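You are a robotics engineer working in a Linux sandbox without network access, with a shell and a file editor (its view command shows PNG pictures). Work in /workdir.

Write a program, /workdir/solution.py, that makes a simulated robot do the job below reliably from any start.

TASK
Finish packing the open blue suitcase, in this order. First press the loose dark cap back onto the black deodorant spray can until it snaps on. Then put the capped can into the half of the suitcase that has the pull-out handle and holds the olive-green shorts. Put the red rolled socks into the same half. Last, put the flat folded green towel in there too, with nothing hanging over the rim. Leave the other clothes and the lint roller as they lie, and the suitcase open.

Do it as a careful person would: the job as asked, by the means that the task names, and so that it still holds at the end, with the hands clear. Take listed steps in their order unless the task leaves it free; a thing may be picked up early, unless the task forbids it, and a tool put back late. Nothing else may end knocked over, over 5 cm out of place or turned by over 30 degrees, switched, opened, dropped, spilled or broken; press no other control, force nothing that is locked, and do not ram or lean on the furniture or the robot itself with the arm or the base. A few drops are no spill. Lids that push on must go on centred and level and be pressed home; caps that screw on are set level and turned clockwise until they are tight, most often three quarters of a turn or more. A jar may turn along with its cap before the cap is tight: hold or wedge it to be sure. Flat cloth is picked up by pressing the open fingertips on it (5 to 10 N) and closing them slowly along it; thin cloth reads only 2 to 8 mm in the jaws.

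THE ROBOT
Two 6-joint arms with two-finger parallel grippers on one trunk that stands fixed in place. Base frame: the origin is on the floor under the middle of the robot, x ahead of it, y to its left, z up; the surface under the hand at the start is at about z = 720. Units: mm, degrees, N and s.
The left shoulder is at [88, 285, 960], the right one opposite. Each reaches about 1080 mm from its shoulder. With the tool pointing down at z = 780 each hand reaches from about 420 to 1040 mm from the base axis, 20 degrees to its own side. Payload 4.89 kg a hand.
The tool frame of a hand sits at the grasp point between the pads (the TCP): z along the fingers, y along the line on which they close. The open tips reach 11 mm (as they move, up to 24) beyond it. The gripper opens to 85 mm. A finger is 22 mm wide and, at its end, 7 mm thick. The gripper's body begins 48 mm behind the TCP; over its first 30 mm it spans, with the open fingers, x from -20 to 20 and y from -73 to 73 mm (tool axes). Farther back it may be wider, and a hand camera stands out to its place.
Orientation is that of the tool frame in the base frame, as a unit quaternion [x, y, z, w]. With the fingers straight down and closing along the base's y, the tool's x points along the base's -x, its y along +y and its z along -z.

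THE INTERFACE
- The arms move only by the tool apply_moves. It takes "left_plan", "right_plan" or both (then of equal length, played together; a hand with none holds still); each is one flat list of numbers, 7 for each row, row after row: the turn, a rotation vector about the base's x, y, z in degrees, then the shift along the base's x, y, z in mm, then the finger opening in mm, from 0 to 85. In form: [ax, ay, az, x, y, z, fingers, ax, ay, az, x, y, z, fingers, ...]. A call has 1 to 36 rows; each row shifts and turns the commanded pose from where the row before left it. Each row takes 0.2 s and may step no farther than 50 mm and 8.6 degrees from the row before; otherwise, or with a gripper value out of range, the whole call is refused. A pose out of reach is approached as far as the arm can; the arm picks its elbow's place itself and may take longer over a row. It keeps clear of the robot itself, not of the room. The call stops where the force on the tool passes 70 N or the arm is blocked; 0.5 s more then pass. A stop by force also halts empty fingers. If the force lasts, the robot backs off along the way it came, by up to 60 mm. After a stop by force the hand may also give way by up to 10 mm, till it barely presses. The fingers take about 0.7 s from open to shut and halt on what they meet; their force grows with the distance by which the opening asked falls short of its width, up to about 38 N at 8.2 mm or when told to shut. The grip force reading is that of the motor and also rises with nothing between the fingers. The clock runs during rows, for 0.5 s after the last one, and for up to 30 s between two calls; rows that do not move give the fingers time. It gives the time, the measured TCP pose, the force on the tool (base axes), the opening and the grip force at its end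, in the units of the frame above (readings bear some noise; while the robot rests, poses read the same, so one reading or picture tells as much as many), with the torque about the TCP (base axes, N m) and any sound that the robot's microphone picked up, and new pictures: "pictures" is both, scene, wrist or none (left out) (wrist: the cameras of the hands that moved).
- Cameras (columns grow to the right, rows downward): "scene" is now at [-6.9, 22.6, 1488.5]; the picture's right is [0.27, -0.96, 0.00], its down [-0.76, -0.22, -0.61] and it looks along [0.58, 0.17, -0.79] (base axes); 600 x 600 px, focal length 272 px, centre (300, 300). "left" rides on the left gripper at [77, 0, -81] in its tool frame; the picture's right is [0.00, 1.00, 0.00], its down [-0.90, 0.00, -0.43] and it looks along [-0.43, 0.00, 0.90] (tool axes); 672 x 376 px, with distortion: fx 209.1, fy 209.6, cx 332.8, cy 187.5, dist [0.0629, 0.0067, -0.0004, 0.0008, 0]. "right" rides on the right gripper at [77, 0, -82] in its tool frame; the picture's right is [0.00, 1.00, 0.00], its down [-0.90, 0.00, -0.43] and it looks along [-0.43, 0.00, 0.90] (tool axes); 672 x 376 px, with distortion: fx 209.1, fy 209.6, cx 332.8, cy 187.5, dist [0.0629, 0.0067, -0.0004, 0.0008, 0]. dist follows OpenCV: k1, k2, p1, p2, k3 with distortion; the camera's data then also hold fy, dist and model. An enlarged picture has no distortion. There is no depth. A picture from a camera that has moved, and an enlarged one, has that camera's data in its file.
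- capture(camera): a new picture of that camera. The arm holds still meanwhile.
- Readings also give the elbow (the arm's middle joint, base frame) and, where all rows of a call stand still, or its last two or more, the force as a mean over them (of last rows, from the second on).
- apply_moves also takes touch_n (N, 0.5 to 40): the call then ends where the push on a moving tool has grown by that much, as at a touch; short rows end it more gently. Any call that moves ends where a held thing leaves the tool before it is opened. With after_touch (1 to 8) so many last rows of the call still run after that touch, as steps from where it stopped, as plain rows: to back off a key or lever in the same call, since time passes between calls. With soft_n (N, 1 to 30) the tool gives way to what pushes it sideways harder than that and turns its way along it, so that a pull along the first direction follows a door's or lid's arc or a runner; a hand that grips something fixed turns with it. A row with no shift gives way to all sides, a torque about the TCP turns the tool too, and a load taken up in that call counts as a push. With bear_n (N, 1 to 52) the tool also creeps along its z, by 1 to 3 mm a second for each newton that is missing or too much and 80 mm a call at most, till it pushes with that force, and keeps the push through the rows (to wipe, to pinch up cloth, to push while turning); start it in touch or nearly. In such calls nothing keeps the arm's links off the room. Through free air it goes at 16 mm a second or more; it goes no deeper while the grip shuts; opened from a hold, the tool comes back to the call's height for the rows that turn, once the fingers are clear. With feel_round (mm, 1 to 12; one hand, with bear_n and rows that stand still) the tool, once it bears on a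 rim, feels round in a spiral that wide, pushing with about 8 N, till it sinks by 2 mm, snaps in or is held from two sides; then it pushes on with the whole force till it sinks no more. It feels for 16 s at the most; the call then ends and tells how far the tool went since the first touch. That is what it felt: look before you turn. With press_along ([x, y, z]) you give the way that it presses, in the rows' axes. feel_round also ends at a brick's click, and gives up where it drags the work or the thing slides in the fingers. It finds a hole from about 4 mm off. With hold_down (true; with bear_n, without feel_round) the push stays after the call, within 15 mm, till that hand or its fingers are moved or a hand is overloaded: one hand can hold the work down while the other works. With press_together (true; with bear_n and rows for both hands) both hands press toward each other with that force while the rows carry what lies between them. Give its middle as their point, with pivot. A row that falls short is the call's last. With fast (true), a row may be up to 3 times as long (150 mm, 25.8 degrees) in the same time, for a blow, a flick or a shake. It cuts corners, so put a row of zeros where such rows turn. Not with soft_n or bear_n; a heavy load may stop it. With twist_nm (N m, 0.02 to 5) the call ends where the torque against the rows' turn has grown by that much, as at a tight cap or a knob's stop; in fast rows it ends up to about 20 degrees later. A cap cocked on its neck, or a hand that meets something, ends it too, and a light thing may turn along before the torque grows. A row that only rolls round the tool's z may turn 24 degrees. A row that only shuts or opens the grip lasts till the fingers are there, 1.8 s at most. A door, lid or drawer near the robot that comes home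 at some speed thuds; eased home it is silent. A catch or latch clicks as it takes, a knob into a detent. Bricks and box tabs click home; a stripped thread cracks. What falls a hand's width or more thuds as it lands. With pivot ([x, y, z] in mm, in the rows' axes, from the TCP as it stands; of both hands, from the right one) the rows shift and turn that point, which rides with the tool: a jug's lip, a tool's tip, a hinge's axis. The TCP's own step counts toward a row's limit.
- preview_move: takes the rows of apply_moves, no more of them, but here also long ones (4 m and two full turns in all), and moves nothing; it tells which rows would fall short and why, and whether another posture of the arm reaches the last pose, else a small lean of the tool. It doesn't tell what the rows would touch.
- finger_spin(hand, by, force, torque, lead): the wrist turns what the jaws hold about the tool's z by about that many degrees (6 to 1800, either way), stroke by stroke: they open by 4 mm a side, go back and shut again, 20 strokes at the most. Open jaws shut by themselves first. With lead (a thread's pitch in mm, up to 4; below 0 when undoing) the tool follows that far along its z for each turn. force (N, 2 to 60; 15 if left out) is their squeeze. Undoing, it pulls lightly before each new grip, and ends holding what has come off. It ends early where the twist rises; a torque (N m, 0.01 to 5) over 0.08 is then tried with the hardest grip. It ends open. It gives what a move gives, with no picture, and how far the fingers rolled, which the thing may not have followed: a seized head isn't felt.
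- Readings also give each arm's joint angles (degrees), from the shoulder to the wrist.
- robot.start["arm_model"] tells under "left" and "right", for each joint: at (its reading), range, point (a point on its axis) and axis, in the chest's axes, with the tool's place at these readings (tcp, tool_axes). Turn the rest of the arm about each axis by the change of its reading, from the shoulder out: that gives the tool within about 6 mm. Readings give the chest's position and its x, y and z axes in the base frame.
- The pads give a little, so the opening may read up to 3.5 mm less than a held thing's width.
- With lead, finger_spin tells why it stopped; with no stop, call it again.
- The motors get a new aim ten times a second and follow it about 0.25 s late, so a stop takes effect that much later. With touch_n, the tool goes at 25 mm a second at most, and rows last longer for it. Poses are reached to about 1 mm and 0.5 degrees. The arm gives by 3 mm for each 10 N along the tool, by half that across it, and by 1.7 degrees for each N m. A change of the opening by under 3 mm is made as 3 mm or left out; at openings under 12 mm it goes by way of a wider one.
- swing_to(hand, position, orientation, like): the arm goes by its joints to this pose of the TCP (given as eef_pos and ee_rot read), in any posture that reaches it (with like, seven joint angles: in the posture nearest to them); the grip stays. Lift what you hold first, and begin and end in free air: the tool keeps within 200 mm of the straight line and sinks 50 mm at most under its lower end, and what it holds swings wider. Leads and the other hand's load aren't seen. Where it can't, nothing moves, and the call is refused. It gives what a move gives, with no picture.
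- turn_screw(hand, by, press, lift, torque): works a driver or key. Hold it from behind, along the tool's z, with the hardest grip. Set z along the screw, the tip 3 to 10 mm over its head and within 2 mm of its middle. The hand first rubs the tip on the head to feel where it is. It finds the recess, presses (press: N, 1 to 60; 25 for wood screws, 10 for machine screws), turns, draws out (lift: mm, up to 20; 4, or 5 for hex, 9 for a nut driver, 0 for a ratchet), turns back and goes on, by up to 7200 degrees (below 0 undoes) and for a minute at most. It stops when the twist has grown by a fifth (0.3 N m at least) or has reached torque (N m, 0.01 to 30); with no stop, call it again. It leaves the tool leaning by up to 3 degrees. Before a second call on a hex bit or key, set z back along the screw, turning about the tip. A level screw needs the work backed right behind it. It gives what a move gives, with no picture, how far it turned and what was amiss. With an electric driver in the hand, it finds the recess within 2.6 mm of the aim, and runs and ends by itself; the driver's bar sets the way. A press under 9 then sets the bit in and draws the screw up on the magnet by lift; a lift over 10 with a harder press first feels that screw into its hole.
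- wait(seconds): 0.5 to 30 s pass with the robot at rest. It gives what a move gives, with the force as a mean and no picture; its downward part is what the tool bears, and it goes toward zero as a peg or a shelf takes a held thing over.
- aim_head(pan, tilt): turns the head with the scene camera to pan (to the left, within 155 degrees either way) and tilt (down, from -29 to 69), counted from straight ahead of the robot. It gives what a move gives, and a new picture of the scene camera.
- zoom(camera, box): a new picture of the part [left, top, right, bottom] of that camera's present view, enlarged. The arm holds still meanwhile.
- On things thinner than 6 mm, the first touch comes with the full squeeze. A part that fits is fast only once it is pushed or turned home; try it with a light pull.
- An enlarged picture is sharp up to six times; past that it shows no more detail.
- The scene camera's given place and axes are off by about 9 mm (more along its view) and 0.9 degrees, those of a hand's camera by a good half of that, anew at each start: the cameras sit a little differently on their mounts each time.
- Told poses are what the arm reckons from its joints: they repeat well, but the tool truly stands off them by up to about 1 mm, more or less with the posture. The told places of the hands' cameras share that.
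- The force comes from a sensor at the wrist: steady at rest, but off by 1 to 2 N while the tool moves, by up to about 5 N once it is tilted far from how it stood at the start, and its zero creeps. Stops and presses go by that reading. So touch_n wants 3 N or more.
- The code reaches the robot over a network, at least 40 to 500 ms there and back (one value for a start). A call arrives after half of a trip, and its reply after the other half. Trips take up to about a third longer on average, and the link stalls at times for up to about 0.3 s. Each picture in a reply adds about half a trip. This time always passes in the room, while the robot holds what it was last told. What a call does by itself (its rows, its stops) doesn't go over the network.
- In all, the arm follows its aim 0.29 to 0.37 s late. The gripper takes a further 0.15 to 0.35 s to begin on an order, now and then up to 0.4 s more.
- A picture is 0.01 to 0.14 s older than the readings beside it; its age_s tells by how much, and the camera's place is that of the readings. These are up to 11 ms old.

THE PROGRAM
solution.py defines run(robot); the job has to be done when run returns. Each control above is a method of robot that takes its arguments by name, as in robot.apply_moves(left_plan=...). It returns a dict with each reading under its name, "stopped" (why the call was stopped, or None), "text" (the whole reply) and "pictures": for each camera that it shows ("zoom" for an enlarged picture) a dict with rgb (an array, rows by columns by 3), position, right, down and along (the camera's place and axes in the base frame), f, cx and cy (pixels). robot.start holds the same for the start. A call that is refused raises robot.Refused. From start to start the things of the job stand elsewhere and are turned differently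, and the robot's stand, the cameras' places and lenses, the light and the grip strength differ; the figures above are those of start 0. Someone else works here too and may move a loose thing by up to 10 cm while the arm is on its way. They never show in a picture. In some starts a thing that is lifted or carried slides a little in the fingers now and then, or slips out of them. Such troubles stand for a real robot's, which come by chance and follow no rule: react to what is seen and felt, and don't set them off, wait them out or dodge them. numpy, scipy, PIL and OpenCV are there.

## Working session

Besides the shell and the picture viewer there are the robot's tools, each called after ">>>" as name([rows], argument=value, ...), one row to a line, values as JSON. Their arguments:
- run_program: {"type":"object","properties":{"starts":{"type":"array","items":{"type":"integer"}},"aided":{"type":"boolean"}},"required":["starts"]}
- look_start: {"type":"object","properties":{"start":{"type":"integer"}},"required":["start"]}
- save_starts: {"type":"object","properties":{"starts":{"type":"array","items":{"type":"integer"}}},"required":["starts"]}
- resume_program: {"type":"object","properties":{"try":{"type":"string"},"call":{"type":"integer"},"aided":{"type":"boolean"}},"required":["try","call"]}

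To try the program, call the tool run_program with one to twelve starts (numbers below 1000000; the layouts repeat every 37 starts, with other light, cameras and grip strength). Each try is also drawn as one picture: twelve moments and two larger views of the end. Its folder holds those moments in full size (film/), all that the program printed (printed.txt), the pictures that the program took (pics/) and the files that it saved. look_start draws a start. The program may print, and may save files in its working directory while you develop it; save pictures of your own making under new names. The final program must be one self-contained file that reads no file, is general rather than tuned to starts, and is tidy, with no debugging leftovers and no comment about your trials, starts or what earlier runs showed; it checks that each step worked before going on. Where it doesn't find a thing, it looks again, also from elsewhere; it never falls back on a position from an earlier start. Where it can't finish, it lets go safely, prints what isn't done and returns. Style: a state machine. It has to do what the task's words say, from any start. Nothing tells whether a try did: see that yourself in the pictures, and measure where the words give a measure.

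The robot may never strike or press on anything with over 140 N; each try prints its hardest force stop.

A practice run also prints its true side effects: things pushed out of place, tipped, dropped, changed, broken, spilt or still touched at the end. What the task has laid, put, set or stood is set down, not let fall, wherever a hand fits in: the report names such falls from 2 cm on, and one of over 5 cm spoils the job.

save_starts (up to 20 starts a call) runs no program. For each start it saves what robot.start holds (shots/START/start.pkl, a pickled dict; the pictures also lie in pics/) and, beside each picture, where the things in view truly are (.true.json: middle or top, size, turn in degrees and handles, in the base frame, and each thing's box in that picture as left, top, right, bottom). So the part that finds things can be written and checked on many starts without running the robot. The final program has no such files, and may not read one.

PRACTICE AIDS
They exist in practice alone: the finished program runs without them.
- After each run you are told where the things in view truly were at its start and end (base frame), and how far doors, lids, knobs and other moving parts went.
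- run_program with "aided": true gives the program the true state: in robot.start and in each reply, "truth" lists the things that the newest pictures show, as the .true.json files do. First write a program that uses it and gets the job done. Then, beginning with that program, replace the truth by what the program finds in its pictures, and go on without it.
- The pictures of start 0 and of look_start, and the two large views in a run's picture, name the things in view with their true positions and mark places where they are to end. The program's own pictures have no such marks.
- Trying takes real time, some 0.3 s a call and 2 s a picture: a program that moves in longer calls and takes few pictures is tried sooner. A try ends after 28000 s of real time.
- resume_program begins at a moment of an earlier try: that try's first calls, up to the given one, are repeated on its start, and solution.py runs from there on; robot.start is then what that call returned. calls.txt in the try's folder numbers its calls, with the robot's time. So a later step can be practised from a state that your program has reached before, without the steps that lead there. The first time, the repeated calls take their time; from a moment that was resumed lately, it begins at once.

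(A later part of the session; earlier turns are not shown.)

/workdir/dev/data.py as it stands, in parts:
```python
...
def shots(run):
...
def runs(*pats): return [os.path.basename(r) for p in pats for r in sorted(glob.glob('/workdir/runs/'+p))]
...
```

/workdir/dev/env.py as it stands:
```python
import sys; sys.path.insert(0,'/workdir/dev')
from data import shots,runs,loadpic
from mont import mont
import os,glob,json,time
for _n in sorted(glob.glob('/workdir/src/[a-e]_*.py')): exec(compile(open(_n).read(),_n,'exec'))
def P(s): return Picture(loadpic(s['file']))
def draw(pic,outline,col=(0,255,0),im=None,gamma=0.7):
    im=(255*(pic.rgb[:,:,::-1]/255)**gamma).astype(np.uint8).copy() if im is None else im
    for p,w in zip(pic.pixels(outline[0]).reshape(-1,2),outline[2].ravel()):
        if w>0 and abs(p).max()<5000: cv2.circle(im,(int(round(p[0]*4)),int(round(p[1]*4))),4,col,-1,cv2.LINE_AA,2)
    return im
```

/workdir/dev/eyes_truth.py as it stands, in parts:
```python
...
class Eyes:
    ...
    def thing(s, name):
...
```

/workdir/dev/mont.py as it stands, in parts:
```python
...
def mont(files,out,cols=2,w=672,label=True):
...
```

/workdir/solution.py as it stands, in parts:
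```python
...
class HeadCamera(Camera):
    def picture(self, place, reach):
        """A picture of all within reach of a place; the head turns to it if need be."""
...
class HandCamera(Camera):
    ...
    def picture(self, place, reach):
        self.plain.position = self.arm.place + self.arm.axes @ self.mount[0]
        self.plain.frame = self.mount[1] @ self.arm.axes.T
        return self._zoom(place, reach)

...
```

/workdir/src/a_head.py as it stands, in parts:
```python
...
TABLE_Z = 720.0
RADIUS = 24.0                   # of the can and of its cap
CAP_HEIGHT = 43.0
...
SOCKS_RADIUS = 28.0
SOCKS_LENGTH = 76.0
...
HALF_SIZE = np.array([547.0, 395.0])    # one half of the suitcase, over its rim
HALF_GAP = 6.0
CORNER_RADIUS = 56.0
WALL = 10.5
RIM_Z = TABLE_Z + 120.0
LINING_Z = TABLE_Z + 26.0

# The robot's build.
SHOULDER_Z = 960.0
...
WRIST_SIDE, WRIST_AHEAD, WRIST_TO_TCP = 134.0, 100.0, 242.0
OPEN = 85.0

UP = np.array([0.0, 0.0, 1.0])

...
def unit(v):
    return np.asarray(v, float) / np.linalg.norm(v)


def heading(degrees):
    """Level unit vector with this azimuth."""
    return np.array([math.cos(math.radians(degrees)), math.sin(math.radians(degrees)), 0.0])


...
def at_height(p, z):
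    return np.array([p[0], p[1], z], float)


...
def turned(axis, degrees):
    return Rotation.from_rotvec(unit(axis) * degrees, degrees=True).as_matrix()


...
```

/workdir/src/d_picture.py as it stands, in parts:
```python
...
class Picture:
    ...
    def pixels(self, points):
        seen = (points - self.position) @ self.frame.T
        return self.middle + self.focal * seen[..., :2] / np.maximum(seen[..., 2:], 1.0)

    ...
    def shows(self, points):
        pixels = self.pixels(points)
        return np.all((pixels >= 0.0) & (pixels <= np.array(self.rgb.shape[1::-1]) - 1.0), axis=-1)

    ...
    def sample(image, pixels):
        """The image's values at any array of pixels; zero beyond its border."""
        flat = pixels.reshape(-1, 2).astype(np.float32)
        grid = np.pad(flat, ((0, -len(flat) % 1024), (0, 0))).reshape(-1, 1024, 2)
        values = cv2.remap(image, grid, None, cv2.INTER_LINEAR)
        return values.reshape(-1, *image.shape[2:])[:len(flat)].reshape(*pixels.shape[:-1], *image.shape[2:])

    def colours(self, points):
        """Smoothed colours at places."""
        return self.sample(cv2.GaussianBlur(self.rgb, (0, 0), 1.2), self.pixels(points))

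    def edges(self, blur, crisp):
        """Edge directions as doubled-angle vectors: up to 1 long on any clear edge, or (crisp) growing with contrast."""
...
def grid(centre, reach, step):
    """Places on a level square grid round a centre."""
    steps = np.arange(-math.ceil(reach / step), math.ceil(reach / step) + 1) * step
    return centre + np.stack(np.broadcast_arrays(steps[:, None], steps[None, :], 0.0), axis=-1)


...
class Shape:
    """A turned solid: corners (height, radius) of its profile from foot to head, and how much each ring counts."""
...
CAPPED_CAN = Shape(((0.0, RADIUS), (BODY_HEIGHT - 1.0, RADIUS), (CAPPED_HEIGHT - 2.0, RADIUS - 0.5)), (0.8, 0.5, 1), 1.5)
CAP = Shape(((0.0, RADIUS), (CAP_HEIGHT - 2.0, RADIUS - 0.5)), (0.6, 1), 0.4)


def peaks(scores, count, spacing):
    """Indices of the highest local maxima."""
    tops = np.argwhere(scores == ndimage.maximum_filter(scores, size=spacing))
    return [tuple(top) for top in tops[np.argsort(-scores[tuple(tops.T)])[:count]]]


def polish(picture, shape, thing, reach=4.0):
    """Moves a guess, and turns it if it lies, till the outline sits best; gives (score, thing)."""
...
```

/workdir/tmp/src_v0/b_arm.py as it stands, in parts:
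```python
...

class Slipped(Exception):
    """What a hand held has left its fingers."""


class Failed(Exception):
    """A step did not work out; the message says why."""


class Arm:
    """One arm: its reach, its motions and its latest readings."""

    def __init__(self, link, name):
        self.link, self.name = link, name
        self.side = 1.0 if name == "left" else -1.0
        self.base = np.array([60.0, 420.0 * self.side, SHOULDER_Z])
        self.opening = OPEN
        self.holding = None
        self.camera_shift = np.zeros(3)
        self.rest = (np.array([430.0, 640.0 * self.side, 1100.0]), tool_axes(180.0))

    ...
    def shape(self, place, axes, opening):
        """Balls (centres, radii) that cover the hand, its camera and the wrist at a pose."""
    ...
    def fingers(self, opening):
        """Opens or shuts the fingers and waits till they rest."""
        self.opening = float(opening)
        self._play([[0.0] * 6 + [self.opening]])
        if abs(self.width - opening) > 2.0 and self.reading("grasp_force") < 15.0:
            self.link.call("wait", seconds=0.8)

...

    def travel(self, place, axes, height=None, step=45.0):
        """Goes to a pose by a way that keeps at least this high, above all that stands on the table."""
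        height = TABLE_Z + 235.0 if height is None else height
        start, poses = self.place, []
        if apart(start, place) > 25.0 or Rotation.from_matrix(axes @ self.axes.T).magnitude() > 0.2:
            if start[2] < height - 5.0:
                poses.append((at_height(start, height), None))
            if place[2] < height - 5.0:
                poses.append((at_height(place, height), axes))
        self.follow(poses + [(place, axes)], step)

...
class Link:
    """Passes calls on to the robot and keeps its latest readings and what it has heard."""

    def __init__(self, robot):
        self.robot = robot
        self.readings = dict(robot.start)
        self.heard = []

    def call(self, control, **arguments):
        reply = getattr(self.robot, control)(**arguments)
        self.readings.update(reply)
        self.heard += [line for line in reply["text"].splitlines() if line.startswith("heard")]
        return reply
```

```bash
cd /workdir
cat > build.sh <<'E'
#!/bin/bash
cd /workdir
cat src/[a-h]_*.py > solution.py
[ "$1" = dev ] && cat ${2:-} dev/logwrap.py >> solution.py </dev/null
python3 -m py_compile solution.py && wc -l solution.py
E
chmod +x build.sh
python3 - <<'E'
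s=open('/workdir/src/a_head.py').read()
s=s.replace('''LINING_Z = TABLE_Z + 26.0
''','''LINING_Z = TABLE_Z + 26.0
SHORTS_Z = LINING_Z + 40.0
''')
s=s.replace('''OPEN = 85.0
''','''OPEN = 85.0
TRAVEL_Z = TABLE_Z + 235.0      # above all that stands on the table
''')
open('/workdir/src/a_head.py','w').write(s)

s=open('/workdir/src/b_arm.py').read()
s=s.replace('''class Slipped(Exception):
    """What a hand held has left its fingers."""


class Failed(Exception):
    """A step did not work out; the message says why."""
''','''class Failed(Exception):
    """A step did not work out; the message says why."""


class Slipped(Failed):
    """What a hand held has left its fingers."""
''')
s=s.replace("        self.camera_shift = np.zeros(3)\n","")
s=s.replace('''    def travel(self, place, axes, height=None, step=45.0):
        """Goes to a pose by a way that keeps at least this high, above all that stands on the table."""
        height = TABLE_Z + 235.0 if height is None else height
''','''    def travel(self, place, axes, height=TRAVEL_Z, step=45.0):
        """Goes to a pose by a way that keeps at least this high."""
''')
s=s.replace('''    """Passes calls on to the robot and keeps its latest readings and what it has heard."""''','''    """Passes calls on to the robot, keeps its latest readings and sounds, and lets one arm work at a time."""''')
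s=s.replace('''        self.heard = []

''','''        self.heard = set()
        self.arms = Arm(self, "left"), Arm(self, "right")
        self.arm = self.arms[0]

    def use(self, arm):
        if arm is not self.arm:
            self.arm.park()
        self.arm = arm
        return arm

    def park(self):
        for arm in self.arms:
            arm.park()

''')
s=s.replace('''        self.heard += [line for line in reply["text"].splitlines() if line.startswith("heard")]
''','''        for line in reply["text"].splitlines():
            if line.startswith("heard"):
                self.heard.update(sound for sound in ("snap", "pop", "thud") if sound in line)
''')
open('/workdir/src/b_arm.py','w').write(s)
E
cat > src/c_room.py <<'E'


# ---------------------------------------------------------------- the room

@dataclass
class Thing:
    """Where a loose thing lies."""
    centre: np.ndarray
    axis: np.ndarray            # toward the head of the can or the cap; the long way of a cloth
    shape: object = None

    @property
    def upright(self):
        return self.axis[2] > 0.9

    def spine(self):
        """Places along its axis, from foot to head."""
        half = max(self.shape.length / 2.0 - RADIUS, 0.0)
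        return self.centre + np.linspace(-half, half, 5)[:, None] * self.axis

    def posts(self):
        """Upright posts (place, radius, top) that cover it."""
        if self.upright:
            foot = self.centre[2] - self.shape.length / 2.0
            return [(self.centre, radius, foot + height + 4.0) for height, radius in self.shape.profile[1:]]
        return [(place, RADIUS + 4.0, place[2] + RADIUS) for place in self.spine()]


def prism_distance(level, above):
    """Distance from an upright solid, given the level distance from its side and the height over its top."""
    return np.where(level > 0.0, np.hypot(level, np.maximum(above, 0.0)), np.maximum(level, above))


@dataclass
class Half:
    """One half of the open suitcase."""
    centre: np.ndarray
    yaw: float                  # of its long side, pointing away from the robot
    hinge: float = -1.0         # the side on which the other half lies: +1 left, -1 right
    shorts: tuple = (0.0, 0.0)  # the lowest and the highest (along, across) that the shorts cover

    def point(self, along, across, z=RIM_Z):
        return at_height(self.centre + along * heading(self.yaw) + across * heading(self.yaw + 90.0), z)

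    def local(self, points):
        offset = np.asarray(points, float)[..., :2] - self.centre[:2]
        return offset @ np.column_stack([heading(self.yaw)[:2], heading(self.yaw + 90.0)[:2]])

    def other(self):
        return Half(self.point(0.0, self.hinge * (HALF_SIZE[1] + HALF_GAP), 0.0), self.yaw, -self.hinge)

    def rim(self, inset=0.0):
        """Points along the rim, so far within its outer edge, and its direction at each."""
        (a, b), shares = HALF_SIZE / 2.0 - CORNER_RADIUS, np.linspace(-1.0, 1.0, 10)
        marks = [(a, share * b, 0.0) for share in shares] + [(share * a, b, 90.0) for share in shares]
        marks += [(a, b, 30.0), (a, b, 60.0), (-a, b, 120.0), (-a, b, 150.0)]
        marks += [(-along, -across, angle + 180.0) for along, across, angle in marks]
        points = [self.point(x, y) + (CORNER_RADIUS - inset) * heading(self.yaw + angle) for x, y, angle in marks]
        return np.array(points), np.array([heading(self.yaw + angle + 90.0) for _, _, angle in marks])

    def outside(self, points):
        """Level distance of points from the rim's outer edge, below 0 within it."""
        q = np.abs(self.local(points)) - (HALF_SIZE / 2.0 - CORNER_RADIUS)
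        return np.linalg.norm(np.maximum(q, 0.0), axis=-1) + np.minimum(q.max(axis=-1), 0.0) - CORNER_RADIUS

    def beside(self, points):
        """Level distance of points from the whole suitcase, below 0 within it."""
        return np.minimum(self.outside(points), self.other().outside(points))

    def holds(self, points, margin=0.0):
        return bool(np.all(self.outside(points) < -WALL - margin))

    def floor(self, points):
        """The height of what lies under points: the table, the lining or the shorts."""
        local = self.local(points)
        on_shorts = np.all((local > self.shorts[0]) & (local < self.shorts[1]), axis=-1)
        return np.where(on_shorts, SHORTS_Z, np.where(self.beside(points) < 0.0, LINING_Z, TABLE_Z))

    def clearance(self, balls, posts=()):
        """The least gap between balls and the floor, the suitcase's walls, its side handle or upright posts."""
        centres, radii = balls
        heights = centres[:, 2]
        along, across = self.local(centres).T
        handle = np.maximum(np.abs(along) - 105.0, np.abs(across + self.hinge * (HALF_SIZE[1] / 2.0 + 12.0)) - 16.0)
        walls = np.minimum(np.abs(self.beside(centres) + WALL / 2.0) - WALL / 2.0, handle)
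        gaps = [heights - self.floor(centres) + np.where(radii > 15.0, -10.0, 8.0), prism_distance(walls, heights - RIM_Z)]
        gaps += [prism_distance(np.linalg.norm(centres[:, :2] - place[:2], axis=1) - radius, heights - top)
                 for place, radius, top in posts]
        return float((np.min(gaps, axis=0) - radii).min())
E
python3 - <<'E'
s=open('/workdir/src/d_picture.py').read()
head=s[:s.index('def peaks(')]
head=head.replace('''    def colours(self, points):
        """Smoothed colours at places."""
        return self.sample(cv2.GaussianBlur(self.rgb, (0, 0), 1.2), self.pixels(points))
''','''    def tints(self, points):
        """How much redder and how much bluer than green the picture is at places, as logarithms."""
        logs = np.log(self.sample(cv2.GaussianBlur(self.rgb, (0, 0), 1.8), self.pixels(points)) + 4.0)
        return logs[..., 0] - logs[..., 1], logs[..., 2] - logs[..., 1]
''')
head=head.replace('''CAP = Shape(((0.0, RADIUS), (CAP_HEIGHT - 2.0, RADIUS - 0.5)), (0.6, 1), 0.4)
''','''CAP = Shape(((0.0, RADIUS), (CAP_HEIGHT - 2.0, RADIUS - 0.5)), (0.6, 1), 0.4)
SOCKS = Shape(((0.0, SOCKS_RADIUS), (SOCKS_LENGTH, SOCKS_RADIUS)), (1, 1), 1.0)
''')
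open('/workdir/src/d_picture.py','w').write(head+'''def polish(picture, thing, reach):
    """Shifts a guess, and turns it if it lies, till its outline sits best on the picture's edges."""
    centre, axis, scale = thing.centre, thing.axis, picture.scale(thing.centre)
    for step in (reach / 3.0, reach / 9.0, reach / 27.0):
        axes = [axis] if thing.upright else [turned(UP, turn * step) @ axis for turn in (-4, -2, 0, 2, 4)]
        places = grid(centre, 3.0 * step, step).reshape(-1, 3)
        scores = np.array([picture.agreement(thing.shape.outline(places, way, picture.position, 48),
                                             scale * max(0.6 * step, 0.5), True) for way in axes])
        way, place = np.unravel_index(scores.argmax(), scores.shape)
        centre, axis = places[place], axes[way]
    return Thing(centre, axis, thing.shape)


def loosen(picture, thing, spread):
    """Lets a guess take any height and lean as well, till its outline sits best on the picture's edges."""
    sight = unit(thing.centre - picture.position)
    across = unit(np.cross(sight, (0.6, 0.48, 0.64)))
    shifts = np.array([across, np.cross(sight, across), 3.0 * sight])
    first = unit(np.cross(thing.axis, (0.6, 0.48, 0.64)))
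    leans = np.array([first, np.cross(thing.axis, first)]) * 2.0 / thing.shape.length

    def moved(change):
        return Thing(thing.centre + change[:3] @ shifts, unit(thing.axis + change[3:] @ leans), thing.shape)

    change = np.zeros(5)
    for blur in (spread / 2.0, spread / 4.0, 0.6):
        simplex = np.vstack([change, change + 2.0 * blur * np.eye(5)])
        change = optimize.minimize(lambda trial: -fit(picture, moved(trial), blur, True), change, method="Nelder-Mead",
                                   options={"initial_simplex": simplex, "maxfev": 160}).x
    return moved(change)


def fit(picture, thing, blur=0.8, crisp=False):
    """How well a thing's outline lies on the picture's edges, up to 1."""
    outline = thing.shape.outline(thing.centre, thing.axis, picture.position, 48)
    return float(picture.agreement(outline, blur * picture.scale(thing.centre), crisp))


def matches(picture, half, shape, centre, reach, lying=False, count=5):
    """The best matches of a shape that stands or lies on the floor within reach of a place."""
    step = 5.0 if lying else 3.0
    axes = [heading(angle) for angle in range(0, 360, 12)] if lying else [UP]
    places = grid(centre, reach, step)
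    places[..., 2] = half.floor(places) + (RADIUS if lying else shape.length / 2.0)
    inside = picture.shows(places) & (np.linalg.norm((places - centre)[..., :2], axis=-1) <= reach + step)
    if not inside.any():
        return []
    scores = np.full((len(axes), *inside.shape), -1.0)
    for layer, axis in zip(scores, axes):
        layer[inside] = np.concatenate([
            picture.agreement(shape.outline(part, axis, picture.position, 16), 0.5 * step * picture.scale(centre))
            for part in np.array_split(places[inside], 1 + inside.sum() // 4000)])
    tops = np.argwhere((scores == ndimage.maximum_filter(scores, size=(3, 7, 7))) & inside)
    tops = tops[np.argsort(-scores[tuple(tops.T)])[:count]]
    found = [polish(picture, Thing(places[row, column], axes[way], shape), 1.3 * step) for way, row, column in tops]
    return sorted(found, key=lambda thing: -fit(picture, thing))


def fit_suitcase(picture, half, reach, turn):
    """Moves a half within reach, and turns it within turn, till both halves' rims sit best; gives (score, half)."""
    def agreement(places, yaw, blur, crisp):
        model = Half(np.zeros(3), yaw, half.hinge)
        points, directions = np.concatenate([model.rim(), model.rim(WALL), model.other().rim()], axis=1)
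        outline = places + points, directions, np.repeat([1.0, 0.8, 0.4], len(points) // 3)
        return picture.agreement(outline, blur * picture.scale(half.point(0.0, 0.0)), crisp)

    step = min(reach / 16.0, 12.0)
    while step > 0.6:
        places = grid(half.centre, reach, step).reshape(-1, 1, 3)
        yaws = half.yaw + grid(np.zeros(3), turn, step / 4.0)[0, :, 1]
        scores = np.array([agreement(places, yaw, 0.5 * step, step < 6.0) for yaw in yaws])
        yaw, place = np.unravel_index(scores.argmax(), scores.shape)
        half = replace(half, centre=places[place, 0], yaw=float(yaws[yaw]))
        reach, turn, step = 1.6 * step, 0.3 * step, 0.3 * step
    return float(agreement(half.centre, half.yaw, 1.5, False)), half


COLOURS = {
    "red": lambda red, blue: (red > 0.35) & (blue > -0.4) & (red - blue > 0.3),
    "green": lambda red, blue: (red + blue < -0.26) & (red < 0.0) & (blue < 0.0),
    "olive": lambda red, blue: (np.abs(red) < 0.13) & (blue < -0.11),
    "blue": lambda red, blue: (red < -0.2) & (blue > 0.35),
}
PATCH_STEP = 2.0


def patch(picture, colour, centre, reach):
    """The places, level with centre and within reach of it, that the largest patch of a colour covers."""
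    places = grid(centre, reach, PATCH_STEP)
    mask = ndimage.binary_closing(COLOURS[colour](*picture.tints(places)) & picture.shows(places))
    labels, count = ndimage.label(ndimage.binary_opening(mask, iterations=3))
    return places[labels == 1 + np.bincount(labels.ravel(), minlength=2)[1:].argmax()]


def area(places):
    return len(places) * PATCH_STEP ** 2
''')
E
cat > tmp/t13.py <<'E'
exec(open('/workdir/dev/env.py').read())
ims=[]
for r in runs('010_start0','012_*'):
    S=shots(r); out=[]
    def err(n): pass
    held=[s for s in S if s['zoom'] and s['state'] in('take_cap','seat_cap') and 44<s['read']['right_gripper_width']<50][:4]
    for k,s in enumerate(held):
        if k==2: continue
        pic=P(s); tcp=np.array(s['read']['right_eef_pos']); ax=Rotation.from_quat(s['read']['right_ee_rot']).as_matrix()
        t0=time.time(); t=loosen(pic,Thing(tcp+[0,0,-5.5],UP,CAP),8)
        out.append(f"{fit(pic,t):.2f} {((t.centre-tcp)@ax).round(1)} {(t.axis@ax)[:2].round(2)}")
        if r in('012_start2','012_start13','012_start5'): ims.append(draw(pic,CAP.outline(t.centre,t.axis,pic.position,48)))
    print(r,' | '.join(out),round(time.time()-t0,2))
mont(ims,'/workdir/tmp/m.png',3,520)
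E
python3 tmp/t13.py
```

```text
010_start0 0.50 [-1.2 -2.2  4.5] [ 0.01 -0.2 ] | 0.37 [-1.3 -2.9 11.1] [-0.66 -0.16] | 0.36 [-7.2 -6.5 14.7] [ 0.05 -0.05] 1.45
012_start1 0.51 [-8.  -1.8  0.7] [-0.08 -0.06] | 0.42 [-3.4 -0.2  1.3] [-0.21 -0.05] | 0.30 [-9.1 -5.1 13.4] [ 0.01 -0.13] 1.68
012_start12 0.56 [-3.9 -5.  11.5] [-0.16 -0.11] | 0.40 [-17.  -11.3   3.6] [0.31 0.29] | 0.57 [-4.  -6.9 12.7] [-0.11 -0.01] 1.25
012_start13 0.55 [-5.9  4.3 13.7] [-0.02 -0.18] | 0.38 [-14.    1.6  15.9] [-0.15 -0.02] | 0.53 [-12.4   5.   43.8] [ 0.48 -0.2 ] 1.48
012_start2 0.69 [-3.1  0.9  4.5] [0.01 0.08] | 0.55 [-9.2 -3.  29.7] [0.51 0.15] | 0.43 [ 3.2 -6.5  5.3] [ 0.63 -0.07] 1.32
012_start28 0.37 [-47.2   1.4  47.5] [0.42 0.09] | 0.29 [-1.1 -4.8 -4.3] [0.01 0.05] | 0.38 [ 0.7 -2.8 -6.6] [0.01 0.05] 1.62
012_start3 0.41 [-26.    0.6  22.4] [-0.25 -0.  ] | 0.33 [  1.6  -1.8 -11.2] [-0.11  0.16] | 0.27 [ 16.   -3.5 -11.8] [ 0.19 -0.23] 1.68
012_start36 0.53 [-1.3  2.1 -0.4] [ 0.22 -0.09] | 0.43 [-2.7  2.4 11. ] [ 0.38 -0.11] | 0.38 [-9.9 -4.1 29.7] [0.32 0.1 ] 1.42
012_start4 0.57 [-3.5  1.3  4.2] [ 0.32 -0.05] | 0.25 [-26.5  -6.1  34.7] [ 0.07 -0.12] | 0.28 [  8.5 -11.7  11.8] [-0.09  0.23] 1.44
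012_start5 0.50 [-14.6  -1.7  24.4] [-0.1  -0.12] | 0.51 [-12.3  -0.2   6.9] [-0.11  0.01] | 0.46 [-10.4  -1.3   6. ] [-0.12  0.03] 1.38
012_start6 0.52 [-7.6  6.   9.8] [-0.07 -0.19] | 0.38 [-12.6   2.4   8.4] [-0.28 -0.01] | 0.35 [-13.4   1.8  25.5] [-0.04  0.03] 1.34
```

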